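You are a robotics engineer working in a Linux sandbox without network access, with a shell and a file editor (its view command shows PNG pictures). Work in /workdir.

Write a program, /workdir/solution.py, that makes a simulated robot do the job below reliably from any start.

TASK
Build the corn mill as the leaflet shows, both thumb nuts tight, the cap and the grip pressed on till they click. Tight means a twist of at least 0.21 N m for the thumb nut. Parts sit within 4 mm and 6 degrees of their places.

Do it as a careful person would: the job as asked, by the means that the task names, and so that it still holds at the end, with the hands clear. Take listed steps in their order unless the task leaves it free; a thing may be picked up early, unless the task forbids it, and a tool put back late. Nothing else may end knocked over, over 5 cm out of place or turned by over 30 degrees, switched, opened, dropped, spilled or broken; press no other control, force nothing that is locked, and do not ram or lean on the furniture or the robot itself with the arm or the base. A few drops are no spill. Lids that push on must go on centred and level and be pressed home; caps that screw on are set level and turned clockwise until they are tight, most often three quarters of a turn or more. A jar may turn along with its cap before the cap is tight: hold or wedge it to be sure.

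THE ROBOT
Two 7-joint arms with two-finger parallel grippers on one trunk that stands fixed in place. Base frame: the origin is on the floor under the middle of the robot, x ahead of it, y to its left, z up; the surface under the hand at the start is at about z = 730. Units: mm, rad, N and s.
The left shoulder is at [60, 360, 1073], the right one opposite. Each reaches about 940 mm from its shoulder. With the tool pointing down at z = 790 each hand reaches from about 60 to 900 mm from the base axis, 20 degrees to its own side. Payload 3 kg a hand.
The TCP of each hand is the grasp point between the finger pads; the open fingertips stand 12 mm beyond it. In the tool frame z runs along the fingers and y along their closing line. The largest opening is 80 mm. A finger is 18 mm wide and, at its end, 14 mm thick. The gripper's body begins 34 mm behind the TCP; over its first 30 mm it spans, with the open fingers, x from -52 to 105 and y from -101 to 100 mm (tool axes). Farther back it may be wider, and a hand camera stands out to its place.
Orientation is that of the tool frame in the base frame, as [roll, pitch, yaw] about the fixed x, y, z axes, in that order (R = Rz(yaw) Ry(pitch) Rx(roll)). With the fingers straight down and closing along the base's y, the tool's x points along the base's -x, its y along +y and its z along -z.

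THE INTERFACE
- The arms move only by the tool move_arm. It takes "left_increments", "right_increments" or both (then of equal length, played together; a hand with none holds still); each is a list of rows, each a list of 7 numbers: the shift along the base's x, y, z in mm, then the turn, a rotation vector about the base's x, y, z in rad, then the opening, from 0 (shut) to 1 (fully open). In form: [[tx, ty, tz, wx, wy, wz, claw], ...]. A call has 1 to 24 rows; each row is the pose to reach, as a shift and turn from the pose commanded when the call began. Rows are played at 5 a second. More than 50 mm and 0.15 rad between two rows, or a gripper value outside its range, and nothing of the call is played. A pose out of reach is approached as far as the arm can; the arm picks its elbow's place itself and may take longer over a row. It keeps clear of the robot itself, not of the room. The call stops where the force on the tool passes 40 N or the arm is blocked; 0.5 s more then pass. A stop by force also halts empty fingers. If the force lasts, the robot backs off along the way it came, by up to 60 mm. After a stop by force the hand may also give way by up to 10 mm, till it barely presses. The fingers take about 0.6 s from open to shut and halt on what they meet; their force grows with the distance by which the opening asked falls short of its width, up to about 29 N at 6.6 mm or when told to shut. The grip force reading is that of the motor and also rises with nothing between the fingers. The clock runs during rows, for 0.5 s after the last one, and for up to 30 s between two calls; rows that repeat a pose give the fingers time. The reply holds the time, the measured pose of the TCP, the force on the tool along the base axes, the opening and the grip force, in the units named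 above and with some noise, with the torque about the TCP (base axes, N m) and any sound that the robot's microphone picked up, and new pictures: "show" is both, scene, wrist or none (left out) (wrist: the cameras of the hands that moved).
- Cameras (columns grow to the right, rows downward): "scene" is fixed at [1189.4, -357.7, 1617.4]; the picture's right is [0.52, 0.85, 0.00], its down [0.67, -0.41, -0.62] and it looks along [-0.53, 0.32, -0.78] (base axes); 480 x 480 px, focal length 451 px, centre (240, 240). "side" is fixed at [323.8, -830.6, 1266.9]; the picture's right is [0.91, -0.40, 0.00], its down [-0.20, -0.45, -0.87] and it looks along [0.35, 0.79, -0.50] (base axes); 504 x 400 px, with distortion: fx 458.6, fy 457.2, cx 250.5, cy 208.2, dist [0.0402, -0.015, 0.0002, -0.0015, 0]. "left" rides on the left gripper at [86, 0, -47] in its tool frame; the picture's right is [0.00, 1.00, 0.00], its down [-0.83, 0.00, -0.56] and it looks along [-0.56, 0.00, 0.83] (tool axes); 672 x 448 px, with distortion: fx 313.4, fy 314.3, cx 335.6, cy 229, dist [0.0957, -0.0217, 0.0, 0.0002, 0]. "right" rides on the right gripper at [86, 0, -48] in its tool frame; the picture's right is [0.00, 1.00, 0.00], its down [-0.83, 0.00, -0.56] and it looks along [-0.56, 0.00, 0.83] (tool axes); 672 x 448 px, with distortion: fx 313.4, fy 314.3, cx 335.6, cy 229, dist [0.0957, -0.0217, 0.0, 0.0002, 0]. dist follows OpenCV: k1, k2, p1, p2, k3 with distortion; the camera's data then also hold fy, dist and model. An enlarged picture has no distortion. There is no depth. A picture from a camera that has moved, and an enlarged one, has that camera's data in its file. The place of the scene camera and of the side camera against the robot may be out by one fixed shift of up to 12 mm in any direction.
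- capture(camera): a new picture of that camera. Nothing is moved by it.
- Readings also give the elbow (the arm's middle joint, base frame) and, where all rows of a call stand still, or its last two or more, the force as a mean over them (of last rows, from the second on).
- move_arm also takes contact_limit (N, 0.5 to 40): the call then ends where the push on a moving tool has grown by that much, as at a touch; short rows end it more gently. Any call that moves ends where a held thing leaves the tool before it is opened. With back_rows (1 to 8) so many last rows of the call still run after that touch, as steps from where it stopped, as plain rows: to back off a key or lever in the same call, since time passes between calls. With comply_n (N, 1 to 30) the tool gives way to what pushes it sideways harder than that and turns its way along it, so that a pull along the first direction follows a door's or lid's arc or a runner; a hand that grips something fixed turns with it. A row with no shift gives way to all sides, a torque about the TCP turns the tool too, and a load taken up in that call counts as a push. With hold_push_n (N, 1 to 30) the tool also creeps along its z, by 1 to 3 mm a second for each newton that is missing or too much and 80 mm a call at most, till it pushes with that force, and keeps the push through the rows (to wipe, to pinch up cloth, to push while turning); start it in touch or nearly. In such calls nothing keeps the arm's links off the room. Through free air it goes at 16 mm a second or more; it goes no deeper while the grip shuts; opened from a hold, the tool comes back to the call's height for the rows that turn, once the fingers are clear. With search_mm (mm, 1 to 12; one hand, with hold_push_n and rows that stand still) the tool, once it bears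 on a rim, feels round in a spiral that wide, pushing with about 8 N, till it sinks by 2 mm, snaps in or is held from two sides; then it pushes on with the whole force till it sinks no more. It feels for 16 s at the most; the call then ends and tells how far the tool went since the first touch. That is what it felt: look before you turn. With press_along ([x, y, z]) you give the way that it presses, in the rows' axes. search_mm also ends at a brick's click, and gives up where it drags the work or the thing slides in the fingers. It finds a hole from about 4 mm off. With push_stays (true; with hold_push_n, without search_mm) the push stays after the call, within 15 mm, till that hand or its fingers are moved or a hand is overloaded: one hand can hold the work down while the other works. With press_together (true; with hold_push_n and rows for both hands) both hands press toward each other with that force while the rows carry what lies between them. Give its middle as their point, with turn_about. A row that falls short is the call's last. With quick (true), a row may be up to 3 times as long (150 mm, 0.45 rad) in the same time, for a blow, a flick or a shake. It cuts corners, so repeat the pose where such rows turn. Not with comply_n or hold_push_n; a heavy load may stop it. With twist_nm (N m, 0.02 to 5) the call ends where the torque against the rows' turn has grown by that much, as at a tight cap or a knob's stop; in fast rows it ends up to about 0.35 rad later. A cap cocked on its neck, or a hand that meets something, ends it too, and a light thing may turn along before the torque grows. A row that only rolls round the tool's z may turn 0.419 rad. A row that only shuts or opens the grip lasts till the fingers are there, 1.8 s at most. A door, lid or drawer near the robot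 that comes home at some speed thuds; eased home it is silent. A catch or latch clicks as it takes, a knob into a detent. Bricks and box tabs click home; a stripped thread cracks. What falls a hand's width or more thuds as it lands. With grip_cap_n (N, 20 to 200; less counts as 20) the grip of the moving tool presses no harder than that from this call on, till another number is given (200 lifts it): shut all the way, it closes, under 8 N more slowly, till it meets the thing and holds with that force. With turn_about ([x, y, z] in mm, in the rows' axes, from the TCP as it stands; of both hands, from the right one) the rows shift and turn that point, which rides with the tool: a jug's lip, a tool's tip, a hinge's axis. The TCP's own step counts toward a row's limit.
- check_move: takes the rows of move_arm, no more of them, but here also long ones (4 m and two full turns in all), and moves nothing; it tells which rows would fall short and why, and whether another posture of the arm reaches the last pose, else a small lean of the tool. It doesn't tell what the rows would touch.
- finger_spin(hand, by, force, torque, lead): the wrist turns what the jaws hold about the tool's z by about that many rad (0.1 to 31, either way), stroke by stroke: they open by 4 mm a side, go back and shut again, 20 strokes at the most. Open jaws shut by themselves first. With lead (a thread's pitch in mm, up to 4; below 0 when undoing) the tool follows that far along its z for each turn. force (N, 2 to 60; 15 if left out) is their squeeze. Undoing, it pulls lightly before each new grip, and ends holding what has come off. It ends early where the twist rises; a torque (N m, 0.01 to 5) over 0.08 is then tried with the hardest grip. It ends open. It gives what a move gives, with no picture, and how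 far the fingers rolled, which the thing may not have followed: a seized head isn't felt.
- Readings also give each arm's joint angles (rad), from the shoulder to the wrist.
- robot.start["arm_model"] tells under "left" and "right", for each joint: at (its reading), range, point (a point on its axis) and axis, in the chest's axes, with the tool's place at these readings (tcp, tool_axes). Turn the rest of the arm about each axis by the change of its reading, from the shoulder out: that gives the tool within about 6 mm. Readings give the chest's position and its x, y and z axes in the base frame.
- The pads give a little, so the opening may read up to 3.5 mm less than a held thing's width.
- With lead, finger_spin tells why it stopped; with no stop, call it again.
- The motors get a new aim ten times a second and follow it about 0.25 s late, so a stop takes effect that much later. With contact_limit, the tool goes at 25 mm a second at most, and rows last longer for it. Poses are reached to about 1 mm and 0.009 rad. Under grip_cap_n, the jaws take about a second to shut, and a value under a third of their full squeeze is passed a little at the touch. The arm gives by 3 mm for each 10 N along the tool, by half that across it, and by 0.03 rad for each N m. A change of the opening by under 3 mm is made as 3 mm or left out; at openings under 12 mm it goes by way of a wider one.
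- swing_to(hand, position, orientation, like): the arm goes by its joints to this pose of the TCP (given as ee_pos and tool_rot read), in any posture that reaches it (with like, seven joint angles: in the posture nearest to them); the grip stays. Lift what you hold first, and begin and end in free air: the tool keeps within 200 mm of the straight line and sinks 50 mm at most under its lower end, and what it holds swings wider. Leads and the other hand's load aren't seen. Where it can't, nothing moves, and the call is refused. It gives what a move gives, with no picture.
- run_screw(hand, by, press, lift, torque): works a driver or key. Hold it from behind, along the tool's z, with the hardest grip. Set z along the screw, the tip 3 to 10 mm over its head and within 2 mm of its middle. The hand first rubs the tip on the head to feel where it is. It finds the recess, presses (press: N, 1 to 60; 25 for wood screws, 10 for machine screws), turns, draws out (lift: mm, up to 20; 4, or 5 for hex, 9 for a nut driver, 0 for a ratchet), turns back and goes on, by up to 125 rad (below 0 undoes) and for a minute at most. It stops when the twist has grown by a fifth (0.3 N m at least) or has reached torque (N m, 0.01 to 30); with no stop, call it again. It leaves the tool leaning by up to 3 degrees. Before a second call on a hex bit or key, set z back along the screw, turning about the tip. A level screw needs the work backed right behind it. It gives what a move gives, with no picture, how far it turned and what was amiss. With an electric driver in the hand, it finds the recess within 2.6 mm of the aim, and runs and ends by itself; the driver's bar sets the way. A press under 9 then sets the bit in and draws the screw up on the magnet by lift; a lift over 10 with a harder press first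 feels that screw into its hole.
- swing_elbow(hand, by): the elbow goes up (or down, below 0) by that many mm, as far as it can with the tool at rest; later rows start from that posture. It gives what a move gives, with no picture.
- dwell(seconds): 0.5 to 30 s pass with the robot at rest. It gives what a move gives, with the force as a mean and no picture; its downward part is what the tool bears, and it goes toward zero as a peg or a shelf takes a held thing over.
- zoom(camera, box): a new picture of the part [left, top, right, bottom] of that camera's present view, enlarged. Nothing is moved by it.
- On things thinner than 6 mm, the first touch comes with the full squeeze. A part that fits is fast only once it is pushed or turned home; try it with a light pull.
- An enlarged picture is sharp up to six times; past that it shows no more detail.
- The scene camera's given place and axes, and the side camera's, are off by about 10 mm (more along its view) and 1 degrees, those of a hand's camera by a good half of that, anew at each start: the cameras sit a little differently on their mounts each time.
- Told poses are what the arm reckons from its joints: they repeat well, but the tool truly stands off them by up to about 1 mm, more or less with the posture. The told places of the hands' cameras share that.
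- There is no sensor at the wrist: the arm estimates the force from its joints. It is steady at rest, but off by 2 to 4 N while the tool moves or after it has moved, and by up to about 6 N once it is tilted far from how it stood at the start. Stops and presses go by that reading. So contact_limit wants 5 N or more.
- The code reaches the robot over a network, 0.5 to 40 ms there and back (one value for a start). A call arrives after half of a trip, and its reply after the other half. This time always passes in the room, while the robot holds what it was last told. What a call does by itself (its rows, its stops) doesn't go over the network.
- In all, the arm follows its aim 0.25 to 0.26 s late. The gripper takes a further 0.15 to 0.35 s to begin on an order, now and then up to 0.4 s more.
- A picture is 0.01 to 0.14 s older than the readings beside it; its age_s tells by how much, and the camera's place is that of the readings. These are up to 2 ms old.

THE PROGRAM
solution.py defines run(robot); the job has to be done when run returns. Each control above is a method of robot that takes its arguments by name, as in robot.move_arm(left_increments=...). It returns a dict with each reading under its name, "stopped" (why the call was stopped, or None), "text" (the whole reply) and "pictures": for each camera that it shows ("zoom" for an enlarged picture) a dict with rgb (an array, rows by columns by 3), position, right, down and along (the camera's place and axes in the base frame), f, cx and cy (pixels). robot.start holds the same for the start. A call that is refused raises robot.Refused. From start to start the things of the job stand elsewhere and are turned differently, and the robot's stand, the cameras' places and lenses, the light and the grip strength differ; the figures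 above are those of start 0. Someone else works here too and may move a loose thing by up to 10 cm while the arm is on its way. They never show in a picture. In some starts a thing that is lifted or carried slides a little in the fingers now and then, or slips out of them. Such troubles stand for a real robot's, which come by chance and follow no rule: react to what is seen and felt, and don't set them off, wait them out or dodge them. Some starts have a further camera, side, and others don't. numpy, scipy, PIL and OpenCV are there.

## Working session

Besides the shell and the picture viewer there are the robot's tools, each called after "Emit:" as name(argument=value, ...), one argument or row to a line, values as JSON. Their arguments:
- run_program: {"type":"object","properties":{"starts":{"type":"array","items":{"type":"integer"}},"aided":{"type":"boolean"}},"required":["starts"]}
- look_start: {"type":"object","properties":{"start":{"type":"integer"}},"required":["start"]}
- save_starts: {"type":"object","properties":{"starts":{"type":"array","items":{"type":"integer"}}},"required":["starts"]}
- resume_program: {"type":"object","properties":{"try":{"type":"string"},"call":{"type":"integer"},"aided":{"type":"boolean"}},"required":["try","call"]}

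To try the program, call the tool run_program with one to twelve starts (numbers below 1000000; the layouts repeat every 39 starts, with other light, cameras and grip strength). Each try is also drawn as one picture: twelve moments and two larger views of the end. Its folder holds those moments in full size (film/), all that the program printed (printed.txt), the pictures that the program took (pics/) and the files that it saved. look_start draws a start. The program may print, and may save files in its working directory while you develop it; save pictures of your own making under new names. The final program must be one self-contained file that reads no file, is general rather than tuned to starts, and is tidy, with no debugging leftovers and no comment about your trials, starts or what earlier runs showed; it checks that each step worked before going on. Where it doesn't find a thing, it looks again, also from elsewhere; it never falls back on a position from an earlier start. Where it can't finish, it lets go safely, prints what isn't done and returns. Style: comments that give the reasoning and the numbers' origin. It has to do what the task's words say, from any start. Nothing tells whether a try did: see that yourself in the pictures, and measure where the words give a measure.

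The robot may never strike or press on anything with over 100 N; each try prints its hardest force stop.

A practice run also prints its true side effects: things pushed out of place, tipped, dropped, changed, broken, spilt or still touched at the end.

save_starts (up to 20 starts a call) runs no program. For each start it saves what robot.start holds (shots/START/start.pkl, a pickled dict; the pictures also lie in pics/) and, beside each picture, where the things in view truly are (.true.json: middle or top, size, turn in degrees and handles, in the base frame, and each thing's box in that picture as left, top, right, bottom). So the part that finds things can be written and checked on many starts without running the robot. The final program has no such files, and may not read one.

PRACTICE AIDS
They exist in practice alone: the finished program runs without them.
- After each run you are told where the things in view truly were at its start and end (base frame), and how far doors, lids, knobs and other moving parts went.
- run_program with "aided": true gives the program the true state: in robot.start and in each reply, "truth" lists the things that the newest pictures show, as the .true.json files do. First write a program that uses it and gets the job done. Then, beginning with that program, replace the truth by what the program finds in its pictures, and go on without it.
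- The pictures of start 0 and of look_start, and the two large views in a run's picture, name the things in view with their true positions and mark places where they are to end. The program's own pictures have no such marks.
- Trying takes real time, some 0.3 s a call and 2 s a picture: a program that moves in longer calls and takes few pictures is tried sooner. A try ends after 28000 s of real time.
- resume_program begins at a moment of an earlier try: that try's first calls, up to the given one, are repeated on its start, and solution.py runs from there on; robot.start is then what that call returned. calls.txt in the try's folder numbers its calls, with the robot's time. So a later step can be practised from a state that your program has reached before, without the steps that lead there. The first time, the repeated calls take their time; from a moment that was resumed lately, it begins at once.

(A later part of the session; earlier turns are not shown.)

```bash
cd /workdir && cat src/i_build.py
```

```text
# ----------------------------------------------------------------------------------------------
# Getting about and looking
# ----------------------------------------------------------------------------------------------

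# Coloured and large things first: what is found is then left out of the search for the rest.
SEARCH_ORDER = ("bridge", "bed", "runner", "crank", "bush", "nut1", "nut2", "grip", "cap", "pan", "hopper", "shaft")
# The left hand's poses for a survey (x, y, z, yaw, forward pitch); the right hand's mirror them.
SURVEY = [(560, 330, 1090, 0.0, 0.3), (620, 300, 1070, 0.15, 0.0), (560, 170, 1060, 0.8, 0.15),
          (600, 330, 1050, -0.9, 0.1), (600, 60, 1080, 0.0, 0.35), (560, 90, 1050, -0.15, -0.25)]
# From one survey to the next the poses are shifted by these, to see past whatever hid a part.
SURVEY_SHIFTS = [(0, 0, 0), (70, -40, -20), (-90, -20, -10)]


class Observer:
    """Moves the hands about in free air and keeps the world up to date."""

    def __init__(self, robot):
        self.robot = robot
        self.arms = [Arm(robot, "left"), Arm(robot, "right")]
        self.world = World()
        self.planner = Planner(self.world, self.arms)
        self.shifts = itertools.cycle(SURVEY_SHIFTS)

    def go(self, arm, *goals, **options):
        stopped = arm.move(*goals, **options)
        if stopped:
            raise Trouble(stopped)

    def settle(self, arm, T):
        """Corrects the pose if it is off by more than the half millimetre by which the joints stick."""
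        for _ in range(2):
            if np.linalg.norm((arm.p - T[:3, 3]) * (1, 1, 0.5)) > 0.8 or np.linalg.norm(arm.T[:3, 2] - T[:3, 2]) > 0.009:
                self.go(arm, T, rest=1)
        if np.linalg.norm(arm.p - T[:3, 3]) > 3:
            raise Trouble(f"the {arm.side} hand does not get to its place")

    def follow(self, arm, *goals):
        """Goes through the goals, halting to raise the elbow before it strays or the arm nears the wall."""
        def strays(q):
            near = self.world.board is not None and self.planner.link_gaps(arm, q, arm.held).min() < 10
            return arm.elbow_offset(q) > (35 if near else 70)

        poses = arm.path(*goals)
        while poses:
            count = next((k for k, q in enumerate(arm.postures(poses)) if k > 1 and strays(q)), len(poses))
            self.go(arm, *poses[:count], rest=int(count == len(poses)))
            poses = poses[count:]
            if poses:
                arm.raise_elbow()

    def park(self, arm):
        if np.linalg.norm(arm.p - arm.home[:3, 3]) > 20:
            self.follow(arm, *(self.planner.route(arm, arm.home) if self.world.board is not None else [arm.home]))
            if abs(arm.q[2]) > 0.25 and not arm.held:
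                arm.straighten()

    def travel(self, arm, goal):
        """Takes a hand to a pose by a free way, with the other one parked, and lets it come to rest."""
        for other in self.arms:
            if other is not arm:
                self.park(other)
        self.follow(arm, *self.planner.route(arm, goal))

    def pictures(self, arm, shift):
        """One hand's pictures of its half of the work place."""
        for each in self.arms:
            self.park(each)
        views = [arm.capture()]
        for *place, yaw, pitch in SURVEY:
            axes = rot_z(arm.sign * yaw) @ rot((0, pitch, 0)) @ DOWN
            self.follow(arm, pose(np.add(place, shift) * (1, arm.sign, 1), axes))
            views.append(arm.capture())
        return views

    def first_look(self, shift):
        """Calibrates both cameras roughly and finds the base, the board and the leaflet. Returns the pictures."""
        world, views, places = self.world, [], []
        for arm in self.arms:
            arm.mount = np.eye(4)
            own = self.pictures(arm, shift)
            arm.mount, features = calibrate(own)
            arm.white = white_of(own)
            for view in own:
                view.set_mount(arm.mount)
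                view.white = arm.white
            views += own
            places.append(features)
        leaflet = fit_leaflet(np.vstack(places))
        world.fixtures = [leaflet] if leaflet else []
        if leaflet and world.find("base", views) > 0.4:
            world.poses["base"] = pose(np.r_[world.poses["base"][:2, 3], BOARD_Z], rot_z(heading(world.poses["base"])))
            world.find_board(views)
        return views

    def survey(self, wanted, in_mill=()):
        """Looks over the whole work place, from new places each time, till the wanted parts are found."""
        world = self.world
        loose = [name for name in SEARCH_ORDER if name not in world.built + [arm.held for arm in self.arms]]
        for shift in itertools.islice(self.shifts, len(SURVEY_SHIFTS)):
            if world.board is None:
                views = self.first_look(shift)
                if world.board is None:
                    continue
            else:
                views = [view for arm in self.arms if not arm.held for view in self.pictures(arm, shift)]
                world.follow_mill(views)
            for name in loose:
                if name in world.poses:
                    world.confirm(name, views)
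            for name in loose:
                if name not in world.poses:
                    world.find(name, views, in_mill if name in wanted else ())
            if all(name in world.poses for name in wanted if name in loose):
                return

    def calibrate_on_base(self, arm):
        """Corrects the camera's mount with the base as its target, seen from four sides."""
        world, views = self.world, []
        over = world.poses["base"][:3, 3] + UP * (STUD_TOP + 50)
        for turn in (0.9, -0.3, -1.5, -2.7):
            self.travel(arm, pose(over, tool_axes(arm.azimuth(over) + arm.sign * turn)))
            views.append(arm.capture())
        T, seen = best_fit(SHAPES["base"], [world.poses["base"]], views, world.things("base"), reach=4.0,
                           spread=(5, 5, 0.01, 1e-4, 1e-4, 0.1), remount=True)
        if seen < 0.6:
            raise Trouble("the base is not where it was")
        world.poses["base"], arm.mount = T, views[0].mount

    def find_front(self):
        """Turns the base's pose so that -y is its lettered side, the one that faces the reader in the leaflet."""
        world, arm = self.world, self.arms[1]
        base = world.poses["base"] @ pose(R=rot_z(np.pi * (world.poses["base"][0, 1] < 0)))
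        self.travel(arm, base @ pose((0, -170, 150), rot_z(np.pi / 2) @ rot((0, 0.2, 0)) @ DOWN))
        x, z = np.meshgrid(np.arange(-112, 112, 0.5), np.arange(6.0, 13.0))
        side = apply(base, np.stack([x, 0 * x - 60, z], -1))
        view = arm.zoom(side.reshape(-1, 3), 5.0)
        shade = np.log(sample(view.smooth, view.project(side))[..., 0] + 10)
        pattern = abs(shade - cv2.GaussianBlur(shade, (25, 1), 6))
        shown = visible(view, side.reshape(-1, 3), world.things("base")).reshape(x.shape)
        # The letters fill the middle 120 mm of that side; the rest of it is plain.
        letters, plain = (pattern[shown & where] for where in (abs(x) < 55, abs(x) > 68))
        away = min(len(letters), len(plain)) > 100 and np.median(letters) < 2 * np.median(plain)
        world.poses["base"] = base @ pose(R=rot_z(np.pi * away))

    def look_at(self, arm, shape, starts, hiding, margin=8.0, **options):
        """Fits a shape, expected at one of the starts, to an enlarged picture: its pose and the quality."""
        view = arm.zoom(np.vstack([apply(T, shape.hull) for T in starts]), margin)
        return best_fit(shape, starts, [view], hiding, **options)

    def hiding(self, arm, *but, tool=None):
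        """What may hide a thing from an arm's camera, the part in its fingers included."""
        held = [(shape_of(arm.held), (arm.T if tool is None else tool) @ arm.hold)] if arm.held else []
        return self.world.things(arm.held, *but) + held

    def is_seen(self, arm, name):
        """Tells whether the camera sees a part where it was."""
        T = self.world.poses[name]
        return self.look_at(arm, shape_of(name), [T], self.hiding(arm, name), spread=(1, 1, 0.5, 0.01, 0.01, 0.01))[1] > 0.6

    def look_at_loose(self, arm, name):
        """Measures a loose part from close by, whichever way it lies."""
        world, shape, T = self.world, shape_of(name), self.world.poses[name]
        view, others = arm.zoom(apply(T, shape.hull), 15.0), world.things(name)
        options = dict(reach=5.0, spread=(4, 4, 2, 0.1, 0.1, 0.1))
        found = best_fit(shape, [T], [view], others, **options)
        if found[1] < GOOD:
            again = world.lie(name, [view], GOOD, apply(T, shape.middle), bearing(name, T), world.level(name))
            found = again if again[1] > found[1] + 0.04 else found
        if found[1] < SEEN:
            world.absent.append((name, world.poses.pop(name)[:3, 3]))
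            raise Trouble(f"the {name} is not where it was")
        T = right_way_round(name, found[0], view)
        if T is not found[0]:
            T, _ = best_fit(shape, [T], [view], others, **options)
        world.poses[name] = world.stood(name, T)

    def inspect(self, name):
        """Measures a part with an upright hand, from where one of its ends shows best. Returns the arm."""
        shape, T, best = shape_of(name), self.world.poses[name], (-np.inf, None, None)
        middle = apply(T, shape.middle)
        for arm, turn in itertools.product(self.arms, np.arange(-2.5, 2.6, 0.5)):
            axes = tool_axes(arm.middle_yaw(middle) + turn)
            P = self.planner.clear(arm, pose(middle + axes @ (50, 0, -90), axes))  # the camera looks down at 45 degrees
            q = arm.solve(P)
            if q is not None and min(self.planner.room(arm, P), self.planner.link_gaps(arm, q).min()) > 10:
                lens = arm.lens_at(P)
                merit = (share_shown(lens, shape, T, self.world.things(name)) + abs(unit(lens.eye - middle) @ T[:3, 2])
                         - 0.03 * abs(wrap(yaw_and_lean(axes)[0] - arm.azimuth(middle))) + arm.sign * middle[1] / 2000)
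                best = max(best, (merit, arm, P), key=lambda entry: entry[0])
        _, arm, P = best
        if arm:
            arm.opening = 60.0
            self.travel(arm, P)
            self.look_at_loose(arm, name)
        return arm

    def look_in_hand(self, arm):
        """Measures how the part sits in the fingers. It may have slid down or swung about the closing
        line; the many-sided walls also turn as the pads close on them."""
        name, axes = arm.held, arm.T[:3, :3]
        T, pinch = arm.T @ arm.hold, apply(arm.T, (0, 0, 6))
        twists = np.arange(-4, 5) * {"pan": 0.035, "hopper": 0.035, "crank": 0.07, "bridge": 0.08}.get(name, 0)
        about = T[:3, 0 if name == "bridge" else 2]
        changes = sorted(set(itertools.product((0, 4, 8), (0, -0.12, 0.12, -0.24, 0.24), twists)),
                         key=lambda change: np.abs(change) @ (0.02, 1, 0.5))
        starts = [shifted(turned(T, rot(swing * axes[:, 1]) @ rot(twist * about), pinch), -drop * UP)
                  for drop, swing, twist in changes]
        view = arm.zoom(apply(T, shape_of(name).hull), 12.0)
        T, seen = best_fit(shape_of(name), starts, [view], [], spread=(2, 1.5, 3, 0.04, 0.1, 0.08), axes=axes,
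                           pivot=apply(inv(T), pinch))
        if seen < SEEN:
            raise Trouble(f"the {name} is not seen in the fingers")
        arm.hold = inv(arm.T) @ T


# ----------------------------------------------------------------------------------------------
# Building the mill
# ----------------------------------------------------------------------------------------------

# The leaflet's steps. For each part: what takes it, and the heights of its foot over the foot of
# the base where it first meets that, where the fingers let go of it, and where it is home.
# The bridge is let go early, since the shaft would meet the palm; the nuts stop on their threads,
# the cap and the grip on their catches.
Step = collections.namedtuple("Step", "onto first free home")
STEPS = {"pan": Step("peg", 40, 19, 19), "bed": Step("peg", 52, 40, 40), "runner": Step("bed", 82, 62, 62),
         "hopper": Step("runner", 104, 84, 84), "shaft": Step("bed", 82, 52, 52), "bridge": Step("posts", 162, 147, 140),
         "nut1": Step("post", 162, 157, 150), "nut2": Step("post", 162, 157, 150), "bush": Step("shaft", 193, 141, 141),
         "crank": Step("shaft", 193, 160, 160), "cap": Step("shaft", 193, 184, 183), "grip": Step("crank", 200, 172, 170)}
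# How far each of those may be from where it was last seen (mm, rad), about its foot.
PLAY = {"shaft": (0.5, 0.5, 0.3, 0.02, 0.02, 1e-4), "crank": (1, 1, 0.5, 0.02, 0.02, 0.1), "posts": (1, 1, 0.3, 1e-4, 1e-4, 0.005)}
PITCH = 1.25  # of the studs' thread, M8
TWISTS = (0.32, 0.27, 0.25)  # N m, try by try: well over the 0.21 asked for, if the fingers can hold that
TOUCH = 7.0  # N: well over the 2 to 4 N by which the force reading wanders
TRIES = 5


class Builder(Observer):
    def __init__(self, robot):
        super().__init__(robot)
        self.last_plan = None
        self.doubts = []  # what was done but could not be confirmed

    def seat(self, name, height=None):
        """The pose that a part has in the mill, at home or at another height."""
        x, y, turn = {"nut1": (-STUD_X, 0, 0), "nut2": (STUD_X, 0, 0), "crank": (0, 0, -np.pi / 2),
                      "grip": (0, -PIN_X, 0)}.get(name, (0, 0, 0))
        return self.world.poses["base"] @ pose((x, y, height or STEPS[name].home), rot_z(turn))

    def goal(self, name):
        return self.seat(name, STEPS[name].free)

    def height(self, T):
        return T[2, 3] - self.world.poses["base"][2, 3]

    # Taking a part and letting it go

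    def sighting(self, name, part, tool):
        """A pose with the tool's axes from which the camera sees all of the part."""
        shape = shape_of(name)
        along = apply(inv(tool), apply(part, shape.middle))[2]
        return backed(tool, max(40.0, 55 + 0.6 * min(shape.radius, 85) - along))

    def pick(self, plan):
        """Takes a part. Returns False, with empty fingers, if it lies otherwise than the plan assumed."""
        world, name, arm, (hold, grasp, width, _) = self.world, plan.name, plan.arm, plan.grasp
        self.last_plan, arm.opening = plan, width + SPARE
        self.travel(arm, self.sighting(name, plan.pick, plan.pick @ grasp))
        self.look_at_loose(arm, name)
        part = nearest_spin(name, world.poses[name], plan.pick)
        tool = part @ grasp
        change = inv(plan.pick @ grasp) @ tool
        if np.linalg.norm(change[:3, 3]) > 8 or np.linalg.norm(rotvec(change[:3, :3])) > 0.08:
            return False
        if arm.move(backed(tool, 30), tool, contact_limit=10, rest=1) and np.linalg.norm(arm.p - tool[:3, 3]) > 2.5:
            raise Trouble(f"the hand met something on its way to the {name}")
< truncated lines 276-338 >
...ay."""
        for _ in range(4):
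            T = self.world.poses.get(name)
            near = T is not None and np.linalg.norm((T - self.world.poses["base"])[:2, 3]) < 280
            plan = near and not self.plan_in_turn(name, T) and self.plan_room(name)
            if not plan:
                return
            self.lay_aside(plan)

    def fetch(self, name):
        """Takes a part for the mill, by way of other places if it has to be turned first. Returns the plan."""
        if name not in self.world.poses:
            raise Trouble(f"the {name} is not found")
        look = tilt(self.world.poses[name]) > 6
        for _ in range(7):
            if look:
                self.inspect(name)
            before = self.world.poses[name]
            plan = self.planner.plan(name, before, self.goal(name))
            if plan and self.pick(plan):
                return plan
            aside = not plan and self.plan_room(name)
            if aside:
                self.lay_aside(aside)
            elif look and not plan:
                break
            look = not (plan or aside) or tilt(self.world.poses[name]) > tilt(before) + 30
        raise Trouble(f"there is no way to take the {name}")

    # Putting it in

    def receiver(self, name):
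        """The shape and the pose of what takes a part."""
        onto = STEPS[name].onto
        foot = shifted(self.seat(name), -UP * STEPS[name].home)
        return SHAPES[onto], self.world.poses.get(onto, foot)

    def lookout(self, arm, tool):
        """The free pose near tool from which the camera sees most of the receiver, past the held part."""
        onto, best = STEPS[arm.held].onto, (-1.0, tool)
        shape, T = self.receiver(arm.held)
        if leaning(tool) > 0.45:  # a camera that looks from the side cannot tell how far off a thing is
            tool = arm.upright(tool)
        # The bridge hides both posts unless it is turned across them.
        for x, y, turn in itertools.product((0, -25, -50), (0, -45, 45), (-0.6, 0.6) if onto == "posts" else (0,)):
            P = shifted(turned(tool, rot_z(turn), tool[:3, 3]), tool[:3, :3] @ (x, y, 0) * (1, 1, 0))
            P = self.planner.clear(arm, P)
            merit = share_shown(arm.lens_at(P), shape, T, self.hiding(arm, onto, "base", tool=P))
            merit *= 1 - np.linalg.norm(P[:3, 3] - tool[:3, 3]) / 350
            if merit > best[0] and arm.solve(P) is not None:
                best = (merit, P)
        return best[1]

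    def look_at_mill(self, arm):
        """Measures the base, then the receiver. Returns the pose in which the held part meets it."""
        world, name = self.world, arm.held
        onto = STEPS[name].onto
        T, base_seen = self.look_at(arm, SHAPES["base"], [world.poses["base"]], self.hiding(arm, "base"),
                                    spread=(1.5, 1.5, 0.5, 1e-4, 1e-4, 0.01))
        if base_seen > SEEN:
            world.move_mill(T)
        shape, expected = self.receiver(name)
        T, seen = self.look_at(arm, shape, [expected], self.hiding(arm, onto, "base"), pivot=np.zeros(3),
                               spread=PLAY.get(onto, (1, 1, 0.3, 1e-3, 1e-3, 1e-4)))
        if seen < SEEN:  # little shows of some receivers; then it has to do that the rest of the mill is in place
            if base_seen < 0.6 and not any(self.is_seen(arm, part) for part in world.built[:-4:-1]):
                raise Trouble("the mill is not where it was")
            T = expected
        if onto in world.poses:
            world.poses[onto] = T
        entry = self.seat(name, STEPS[name].first)
        entry[:2, 3] = apply(T, (PIN_X * (onto == "crank"), 0, entry[2, 3] - T[2, 3]))[:2]
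        if name == "bridge":
            entry[:3, :3] = T[:3, :3]
        return entry

    def lower(self, arm, entry):
        """Brings the held part over its entry and lets it down till it touches."""
        name, step, lean = arm.held, STEPS[arm.held], leaning(arm.T)
        self.travel(arm, shifted(entry, 18 * UP) @ inv(arm.hold))
        if abs(leaning(arm.T) - lean) > 0.3:  # its weight now pulls another way
            self.look_in_hand(arm)
        entry = nearest_spin(name, entry, arm.T @ arm.hold)
        tool = entry @ inv(arm.hold)
        self.go(arm, shifted(tool, 8 * UP), rest=1)
        self.settle(arm, shifted(tool, 8 * UP))
        way = [shifted(tool, (step.free - step.first - 3 * (name != "bridge")) * UP)]
        if name == "bush":  # the shaft leans till the bush takes it along to the middle of the bridge
            across = (self.world.poses["bridge"] - entry)[:3, 3] * (1, 1, 0)
            way = [shifted(tool, -12 * UP), shifted(tool, across - 30 * UP), shifted(way[0], across)]
        arm.move(*way, contact_limit=TOUCH)

    def is_down(self, arm):
        """Tells whether the held part is as deep as it should be; it may have slid in the fingers."""
        def short():
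            return self.height(arm.T @ arm.hold) - STEPS[arm.held].free

        if abs(short()) > 2:
            self.look_in_hand(arm)
        return short() < 2

    def feel_in(self, arm):
        """Feels for the way in from where the held part stands on a rim."""
        name, start = arm.held, arm.T
        if name not in BY_THE_WALL:
            arm.play([start] * 3, hold_push_n=10, search_mm=3, press_along=[0, 0, -1])
            return
        # Under a lasting push these would tip out of the fingers, so they are tried at points round about.
        depth = self.height(start @ arm.hold) - STEPS[name].free
        for turn in np.pi * np.array([0, 1, 0.5, 1.5]):
            tool = shifted(start, rot_z(turn) @ (1.5, 0, 0))
            self.go(arm, shifted(arm.T, 6 * UP), shifted(tool, 5 * UP), rest=1)
            arm.move(shifted(tool, -(depth + 3) * UP), contact_limit=TOUCH)
            if start[2, 3] - arm.p[2] > 4:
                return

    def insert(self, arm, plan):
        name = arm.held
        axes = (plan.place @ plan.grasp.T)[:3, :3]

        def as_planned(T):
            """The same pose of the part, spun so that the tool stands as the plan has it."""
            return nearest_spin(name, T, pose(R=axes) @ arm.hold)

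        for tries in range(3):
            self.travel(arm, self.lookout(arm, as_planned(self.seat(name, STEPS[name].first + 15)) @ inv(arm.hold)))
            self.look_in_hand(arm)
            self.lower(arm, as_planned(self.look_at_mill(arm)))
            if self.is_down(arm):
                return
            if tries:  # a second look has not helped
                self.feel_in(arm)
                if self.is_down(arm):
                    return
        raise Trouble(f"the {name} does not go on")

    def measure_in_mill(self, arm, name):
        """Measures a part that was let go in the mill, at whatever height it has stuck. Returns its height."""
        world, step = self.world, STEPS[name]
        T = pose(world.poses[name][:3, 3], rot_z(heading(world.poses[name])))
        expected = min(self.height(T), step.free) if name != "bridge" else step.home
        heights = sorted(np.arange(step.home, step.first + 1, 3.0), key=lambda height: abs(height - expected))
        starts = [shifted(T, UP * (height - self.height(T))) for height in heights]
        T, seen = self.look_at(arm, shape_of(name), starts, world.things(name), spread=(2, 2, 3, 0.015, 0.015, 0.05))
        if seen < SEEN:
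            raise Trouble(f"the {name} is not seen in its place")
        world.poses[name] = T
        return self.height(T)

    def come_over(self, arm, name, height):
        """Brings the upright tool down on a part's axis, till the TCP is so high over its foot."""
        tool = arm.upright(pose(apply(self.world.poses[name], (0, 0, height)), arm.T[:3, :3]))
        self.follow(arm, raised(tool, max(arm.p[2], tool[2, 3] + 30)), shifted(tool, 30 * UP))
        return arm.move(tool, contact_limit=TOUCH, rest=1)

    def run_down(self, arm, name):
        """Turns a nut down to the bridge with long strokes of the wrist, and a little further."""
        stroke, wide = 4.5, PINCH["nut"][0] + 8  # the last joint's range is 5.7 rad
        to_go = (self.height(self.world.poses[name]) - STEPS[name].home) / PITCH * 2 * np.pi + 3
        end = arm.middle_yaw(arm.p) - stroke / 2
        turn = max(arm.wrist_yaw(yaw_and_lean(arm.T[:3, :3])[0], arm.p) - end, 0)
        while True:
            arm.roll(-turn, 0)
            to_go -= turn
            if to_go <= 0:
                break
            sink = min(turn, max(to_go + turn - 3, 0)) * PITCH / (2 * np.pi)
            turn = min(stroke, to_go + 1)
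            arm.roll(turn, wide, sink)
        arm.set_opening(wide)

    def tighten(self, arm, name):
        for torque in TWISTS:
            arm.opening = PINCH["nut"][0] + SPARE
            if self.come_over(arm, name, 16):
                raise Trouble(f"the hand met something on its way to the {name}")
            self.run_down(arm, name)
            if self.measure_in_mill(arm, name) < STEPS[name].home + 1.5:
                reply = arm.read(self.robot.finger_spin(hand=arm.side, by=2, force=60, torque=torque, lead=PITCH))
                arm.opening = arm.gap
                if "torque asked for" in reply["text"]:
                    return
        raise Trouble(f"the {name} does not get tight")

    def press(self, arm, name):
        """Presses the cap or the grip with the shut fingertips till it clicks. A push fit takes up to 24 N."""
        for force in (26, 30, 30):
            arm.set_opening(0)
            self.come_over(arm, name, shape_of(name).hull[:, 2].max() + 8)
            arm.play([arm.T] * 8, hold_push_n=force)
            self.go(arm, shifted(arm.T, 30 * UP), step=15.0)
            arm.set_opening(45)
            home = self.measure_in_mill(arm, name) < STEPS[name].home + 1.5
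            if home and any(each.clicks for each in self.arms):
                return
        if not home:
            raise Trouble(f"the {name} does not go home")
        self.doubts.append(f"the {name} is down, but no click was heard")

    def square_crank(self, arm):
        """Turns the crank back by its grip if the pressing has turned it."""
        # The crank droops by its play, which moves the grip by 3 of the 4 mm allowed; 0.035 rad is the rest.
        for allowed in (0.02, 0.025, 0.035, 0.035):
            x, y, _ = apply(inv(self.world.poses["base"]), self.world.poses["grip"][:3, 3])
            turn = -np.arctan2(x, -y)
            if abs(turn) < allowed:
                return
            self.come_over(arm, "grip", 32)
            arm.set_opening(0)
            axis = self.world.poses["base"][:3, 3]
            arm.move(turned(arm.T, rot_z(turn), axis), contact_limit=15)
            for name in ("crank", "grip"):
                self.world.poses[name] = turned(self.world.poses[name], rot_z(turn), axis)
            arm.set_opening(45)
            self.go(arm, shifted(arm.T, 40 * UP), rest=1)
            self.measure_in_mill(arm, "grip")
        raise Trouble("the crank does not stay square to the bridge")

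    def is_on(self, name):
        """Tells whether a part stands on its place and needs at most to be screwed or pressed home."""
        T, step = self.world.poses.get(name), STEPS[name]
        if T is None or tilt(T) > 6 or not -4 < self.height(T) - step.home < 2.5 + (name != "bridge") * (step.free - step.home):
            return False
        axis = apply(self.world.poses["crank"], (PIN_X, 0, 0)) if name == "grip" else self.seat(name)[:3, 3]
        return np.linalg.norm((T[:3, 3] - axis)[:2]) < 4

    def build_in(self, name):
        arm = self.inspect(name) if self.is_on(name) else None
        if not (arm and self.is_on(name)):
            plan = self.fetch(name)
            arm = plan.arm
            self.insert(arm, plan)
            self.release(arm)
            self.measure_in_mill(arm, name)
            if not self.is_on(name):
                raise Trouble(f"the {name} is not on its place")
        if kind(name) == "nut":
            self.tighten(arm, name)
        elif name in ("cap", "grip"):
            self.press(arm, name)
        if name == "grip":
            self.square_crank(arm)
        self.world.built.append(name)
        for each in self.arms:
            each.clicks = 0

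    # The whole job

    def prepare(self):
        world = self.world
        world.board, world.poses = None, {}
        self.survey(STEPS)
        if world.board is None:
            raise Trouble("the base is not found")
        if "shaft" in world.poses:
            world.fixtures.append((SOCKET, world.poses["shaft"]))
        for arm in self.arms:
            self.calibrate_on_base(arm)
        self.find_front()

    def withdraw(self):
        """Frees both hands of whatever they touch, and parks them, the lower one first."""
        for arm in sorted(self.arms, key=lambda arm: arm.p[2]):
            if not arm.held and arm.opening < 5:
                arm.set_opening(arm.gap + SPARE)
            self.park(arm)

    def put_back(self):
        for arm in self.arms:
            if arm.held:
                self.set_down(arm, self.last_plan.pick)

    def take_stock(self, name):
        """After a trouble: finds out where everything is now, and empties the fingers."""
        plan, step = self.last_plan, STEPS[name]
        if plan:
            self.planner.shunned += [(plan.arm, plan.pick @ plan.grasp.taking), (plan.arm, plan.place @ plan.grasp.T)]
        self.survey([name], [self.seat(name, height) for height in np.arange(step.home, step.first + 8, 8.0)])
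        self.put_back()

    def attempt(self, step, *name):
        """Carries out a step, and begins it again after any trouble."""
        for tries in range(1, TRIES + 1):
            try:
                if tries > 1:
                    self.withdraw()
                    for part in name:
                        self.take_stock(part)
                return step(*name)
            except (Trouble, self.robot.Refused) as trouble:
                print(f"Trouble: {trouble}")
        raise Trouble(f"given up after {TRIES} tries")

    def build(self):
        self.attempt(self.prepare)
        for step in (self.make_reachable, self.build_in):
            for name in STEPS:
                self.attempt(step, name)

    def finish(self):
        """Leaves the hands empty and clear of everything, as far as that can be done, and reports."""
        for action in (self.withdraw, self.put_back, self.withdraw):
            try:
                action()
            except (Trouble, self.robot.Refused) as trouble:
                print(f"Trouble: {trouble}")
        missing = [name for name in STEPS if name not in self.world.built]
        print("Not done: " + ", ".join(missing) if missing else "The corn mill is built.", *self.doubts, sep="\n")


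def run(robot):
    builder = Builder(robot)
    try:
        builder.build()
    except Trouble as trouble:
        print(f"Trouble: {trouble}")
    finally:
        builder.finish()
```

```bash
cd /workdir && sed -n 274,342p src/i_build.py; cat src/f_arm.py
```

```text
        if arm.move(backed(tool, 30), tool, contact_limit=10, rest=1) and np.linalg.norm(arm.p - tool[:3, 3]) > 2.5:
            raise Trouble(f"the hand met something on its way to the {name}")
        self.settle(arm, tool)
        arm.set_opening(0)
        if not max(width - 4.5, 0.5) < arm.gap < width + 2.5:
            raise Trouble(f"the fingers closed to {arm.gap:.1f} mm on the {name}")
        self.last_plan = plan._replace(pick=part)
        del world.poses[name]
        arm.held, arm.hold, arm.held_width = name, inv(hold), arm.gap
        if arm.move(shifted(arm.T, 35 * UP), contact_limit=25):  # no part weighs more than 10 N
            world.poses[name], arm.held = part, None
            raise Trouble(f"the {name} is stuck")
        return True

    def release(self, arm):
        """Opens the fingers and draws the hand up till its camera sees the part."""
        name, T = arm.held, arm.T @ arm.hold
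        self.world.poses[name], arm.held = T, None
        arm.set_opening(arm.gap + SPARE)
        self.go(arm, shifted(arm.T, UP * np.linalg.norm((self.sighting(name, T, arm.T) - arm.T)[:3, 3])), step=25.0, rest=1)

    def set_down(self, arm, spot):
        """Lets the held part down at a place till it touches, and lets go."""
        name = arm.held
        self.travel(arm, shifted(spot, 25 * UP) @ inv(arm.hold))
        with contextlib.suppress(Trouble):  # unseen, it is put down by touch alone
            self.look_in_hand(arm)
        tool = nearest_spin(name, spot, arm.T @ arm.hold) @ inv(arm.hold)
        self.go(arm, shifted(tool, 12 * UP), rest=1)
        arm.move(shifted(tool, -4 * UP), contact_limit=TOUCH)
        self.release(arm)

    def plan_in_turn(self, name, T):
        """The plan for a part at T as it will be when the parts before it are in the mill."""
        later = copy.copy(self.world)
        later.poses = dict(later.poses, **{part: self.seat(part) for part in itertools.takewhile(name.__ne__, STEPS)})
        return Planner(later, self.arms, margin=4.0).plan(name, T, self.goal(name))

    def plan_aside(self, name):
        """The plan that lays a part where it can be built in from, or at least nearer to upright."""
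        T, second = self.world.poses[name], None
        spots = list(self.planner.spots(name))
        for (_, settled), plan in zip(spots, self.planner.plans(name, T, [spot for spot, _ in spots])):
            if plan and self.plan_in_turn(name, settled):
                return plan
            if plan and tilt(settled) < tilt(T) + 5:
                second = second or plan
        return second

    def plan_room(self, name):
        """The plan that lays a part aside, or else its nearest neighbour, which may be what blocks it."""
        world = self.world
        loose = [other for other in world.poses if other not in (name, "shaft", *world.built)]
        gaps = world.room(apply(world.poses[name], shape_of(name).hull), [(shape_of(other), world.poses[other]) for other in loose])
        near = [other for gap, other in sorted(zip(gaps.min(1), loose)) if gap < 60]
        return next(filter(None, map(self.plan_aside, [name, *near])), None)

    def lay_aside(self, plan):
        if self.pick(plan):
            self.set_down(plan.arm, plan.place)
            if tilt(plan.place) > 6:
                self.inspect(plan.name)

    def make_reachable(self, name):
        """Lays a part aside while there is room, if the growing mill would get in the hand's way."""
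        for _ in range(4):
            T = self.world.poses.get(name)
            near = T is not None and np.linalg.norm((T - self.world.poses["base"])[:2, 3]) < 280
            plan = near and not self.plan_in_turn(name, T) and self.plan_room(name)
# ----------------------------------------------------------------------------------------------
# The arms
# ----------------------------------------------------------------------------------------------

class Trouble(Exception):
    """A step went otherwise than planned and has to be begun again."""


class Arm:
    def __init__(self, robot, side):
        self.robot, self.side = robot, side
        self.sign = 1 if side == "left" else -1
        start, model = robot.start, robot.start["arm_model"][side]
        chest = pose(start["chest position"], np.array(start["chest axes"], float).T)
        self.points = apply(chest, model["point"])
        self.axes = unit(model["axis"]) @ chest[:3, :3].T
        self.q_model, self.limits = np.array(model["at"]), np.array(model["range"])
        self.tool_model = chest @ pose(model["tcp"], np.array(model["tool_axes"], float).T)
        self.shoulder = self.points[0]
        self.home = pose((450, self.sign * 360, 1080), DOWN)  # high up and out of the other arm's way
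        self.mount, self.white = np.eye(4), None  # of the hand camera; both come from the survey
        self.held = self.hold = None  # the name of the part in the fingers and its pose in the tool frame
        self.held_width, self.clicks = 0.0, 0
        self.read(start)
        self.opening = min(self.gap, 80.0)
        self.lens = self.view(start["pictures"][side])

    def read(self, reply):
        side = self.side
        self.T = pose(reply[side + "_ee_pos"], Rotation.from_euler("xyz", reply[side + "_tool_rot"]).as_matrix())
        self.p = self.T[:3, 3]
        self.q = np.array(reply[side + "_joint angles"])
        self.gap = reply[side + "_finger_gap"]
        self.clicks += bool(re.search("heard:.*(snap|click)", reply.get("text", "")))
        if self.held and (self.gap < 0.4 * self.held_width or "left the tool" in (reply["stopped"] or "")):
            name, self.held = self.held, None
            raise Trouble(f"the {name} slipped out of the fingers")
        return reply

    # Kinematics

    def forward(self, q):
        """The tool's pose, and a point and the direction of each joint's axis."""
        T, points, axes = np.eye(4), [], []
        for point, axis, turn in zip(self.points, self.axes, q - self.q_model):
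            points.append(apply(T, point))
            axes.append(T[:3, :3] @ axis)
            R = rot(axis * turn)
            T = T @ pose(point - R @ point, R)
        return T @ self.tool_model, np.array(points), np.array(axes)

    def azimuth(self, p):
        return np.arctan2(p[1] - self.shoulder[1], p[0] - self.shoulder[0])

    def middle_yaw(self, p):
        """The tool's yaw at a place with the last joint in the middle of its range."""
        return self.azimuth(p) + self.sign * self.limits[6].mean()

    def wrist_yaw(self, yaw, p, within=np.pi):
        """Yaw unwrapped into the last joint's range."""
        return self.middle_yaw(p) + np.clip(wrap(yaw - self.middle_yaw(p)), -within, within)

    def upright(self, T):
        """A tool pose without its lean, and with the last joint well off its limits."""
        return pose(T[:3, 3], tool_axes(self.wrist_yaw(yaw_and_lean(T[:3, :3])[0], T[:3, 3], 2.5)))

    def solve(self, T):
        """Joint angles for a tool pose with the elbow up and all joints off their limits, or None."""
        p = T[:3, 3]
        yaw = self.wrist_yaw(yaw_and_lean(T[:3, :3])[0], p)
        q = np.array([-self.sign * self.azimuth(p), 0.5, 0, 1.7, 0, 0.95, self.sign * (yaw - self.azimuth(p))])
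        for _ in range(25):
            # The third joint stays at zero, which keeps the elbow in the arm's own plane.
            q, error = self.approach(q, T, [0, 1, 3, 4, 5, 6])
            if error < 2e-3:
                inside = (q > self.limits[:, 0] + 0.2) & (q < self.limits[:, 1] - 0.2)
                return q if inside.all() and q[3] > 0.55 else None  # the arm is straight at 0.47
        return None

    def approach(self, q, T, free):
        """The least change of the free joints that brings the tool nearer to T, and how far off it was."""
        now, points, axes = self.forward(q)
        error = np.r_[(T[:3, 3] - now[:3, 3]) / 300, rotvec(T[:3, :3] @ now[:3, :3].T)]
        J = np.c_[np.cross(axes, now[:3, 3] - points) / 300, axes].T[:, free]
        q = q.copy()
        q[free] += np.clip(J.T @ np.linalg.solve(J @ J.T + 3e-4 * np.eye(6), error), -0.4, 0.4)
        return q, np.linalg.norm(error)

    def postures(self, poses):
        """The joint angles that the arm will have along a path. It always takes the least joint
        motion, so its elbow drifts sideways when the wrist turns."""
        q = self.q
        for T in poses:
            for _ in range(2):
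                q, _ = self.approach(q, T, list(range(7)))
            yield q

    def elbow_offset(self, q):
        """How far the elbow is out of the vertical plane through the shoulder and the wrist."""
        joints = self.forward(q)[1] - self.shoulder
        return abs(joints[3] @ unit(np.cross(UP, joints[4])))

    # Motion

    def send(self, rows, **options):
        """Plays rows of (shift, turn, opening in mm). Returns the reply."""
        rows = [[float(v) for v in (*shift, *turn, opening / 80)] for shift, turn, opening in rows]
        return self.read(self.robot.move_arm(**{self.side + "_increments": rows}, **options))

    def play(self, poses, **options):
        """Plays tool poses as rows. They count from the measured pose, so repeating a move corrects it."""
        return self.send([(T[:3, 3] - self.p, rotvec(T[:3, :3] @ self.T[:3, :3].T), self.opening) for T in poses], **options)

    def line(self, A, B, step=45.0):
        """Poses from A to B in a straight line; the wrist turns the way that its range allows."""
        (yaw0, lean0), (yaw1, lean1) = yaw_and_lean(A[:3, :3]), yaw_and_lean(B[:3, :3])
        if abs(wrap(yaw1 - yaw0)) < 0.3:
            yaw1 = yaw0 + wrap(yaw1 - yaw0)
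        else:
            yaw0, yaw1 = self.wrist_yaw(yaw0, A[:3, 3]), self.wrist_yaw(yaw1, B[:3, 3])
        shift = B[:3, 3] - A[:3, 3]
        turn = np.hypot(yaw1 - yaw0, np.linalg.norm(lean1 - lean0)) + 0.5 * abs(yaw1 - yaw0) * np.linalg.norm(lean1)
        count = int(max(np.linalg.norm(shift) / step, turn / 0.13)) + 1
        return [pose(A[:3, 3] + s * shift, tool_axes(yaw0 + s * (yaw1 - yaw0), lean0 + s * (lean1 - lean0)))
                for s in np.arange(1, count + 1) / count]

    def path(self, *goals, step=45.0):
        return [T for A, B in zip((self.T, *goals), goals) if not np.allclose(A, B, atol=1e-3)
                for T in self.line(A, B, step)] or [goals[-1]]

    def move(self, *goals, step=45.0, rest=0, **options):
        """Goes through the goals and rests there for so many rows; returns why it stopped, or None."""
        poses = self.path(*goals, step=step)
        while poses:
            batch, poses = poses[:21], poses[21:]
            reply = self.play(batch + batch[-1:] * (0 if poses else rest), **options)
            if reply["stopped"]:
                return reply["stopped"]
            if poses:
                poses = self.line(self.T, poses[0], step) + poses[1:]
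        return None

    def roll(self, angle, opening, sink=0.0):
        """Opens or shuts the fingers, sinks, and turns the upright tool on the spot. These rows count
        from the commanded pose: corrections would pile up while the fingers hold something fixed."""
        self.opening, count = opening, int(abs(angle) / 0.41) + 1  # a row that only rolls may turn 0.419 rad
        rows = [(0 * UP, 0 * UP, opening)] + [(-sink * UP, angle * k / count * UP, opening) for k in range(sink == 0, count + 1)]
        stopped = self.send(rows)["stopped"]
        if stopped:
            raise Trouble(stopped)

    def raise_elbow(self):
        self.read(self.robot.swing_elbow(hand=self.side, by=150))

    def straighten(self):
        """Undoes all drift of the posture. The tool strays a little on the way, so it needs room."""
        angles, q = Rotation.from_matrix(self.T[:3, :3]).as_euler("xyz"), self.solve(self.T)
        try:
            if q is not None:
                self.read(self.robot.swing_to(hand=self.side, position=self.p.tolist(), orientation=angles.tolist(), like=q.tolist()))
        except self.robot.Refused:
            self.raise_elbow()

    def set_opening(self, opening, **options):
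        self.opening = float(np.clip(opening, 0, 80))
        return self.play([self.T], **options)

    # Pictures

    def view(self, picture):
        return View(picture, self.mount, self.white, self.gap)

    def lens_at(self, T):
        """The camera as it would stand with the tool at T, for working out what it sees."""
        self.lens.told, self.lens.gap = T @ CAMERA, self.gap
        self.lens.set_mount(self.mount)
        return self.lens

    def capture(self):
        return self.view(self.robot.capture(camera=self.side)["pictures"][self.side])

    def zoom(self, points, margin=0.0):
        """An enlarged picture that holds the points, with a margin in mm round them."""
        lens = self.lens_at(self.T)
        pixels = lens.project(np.asarray(points, float))
        pixels = np.clip(pixels, 0, lens.size)
        half = (pixels.max(0) - pixels.min(0)) / 2 + margin * lens.scale(np.mean(points, axis=0))
        half = np.clip((half / lens.size).max(), 1 / 12, 0.499) * lens.size  # sharp up to six times
        middle = np.clip((pixels.max(0) + pixels.min(0)) / 2, half + 0.01, lens.size - half - 0.01)
        box = [float(v) for v in (*(middle - half), *(middle + half))]
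        return self.view(self.robot.zoom(camera=self.side, box=box)["pictures"]["zoom"])
```

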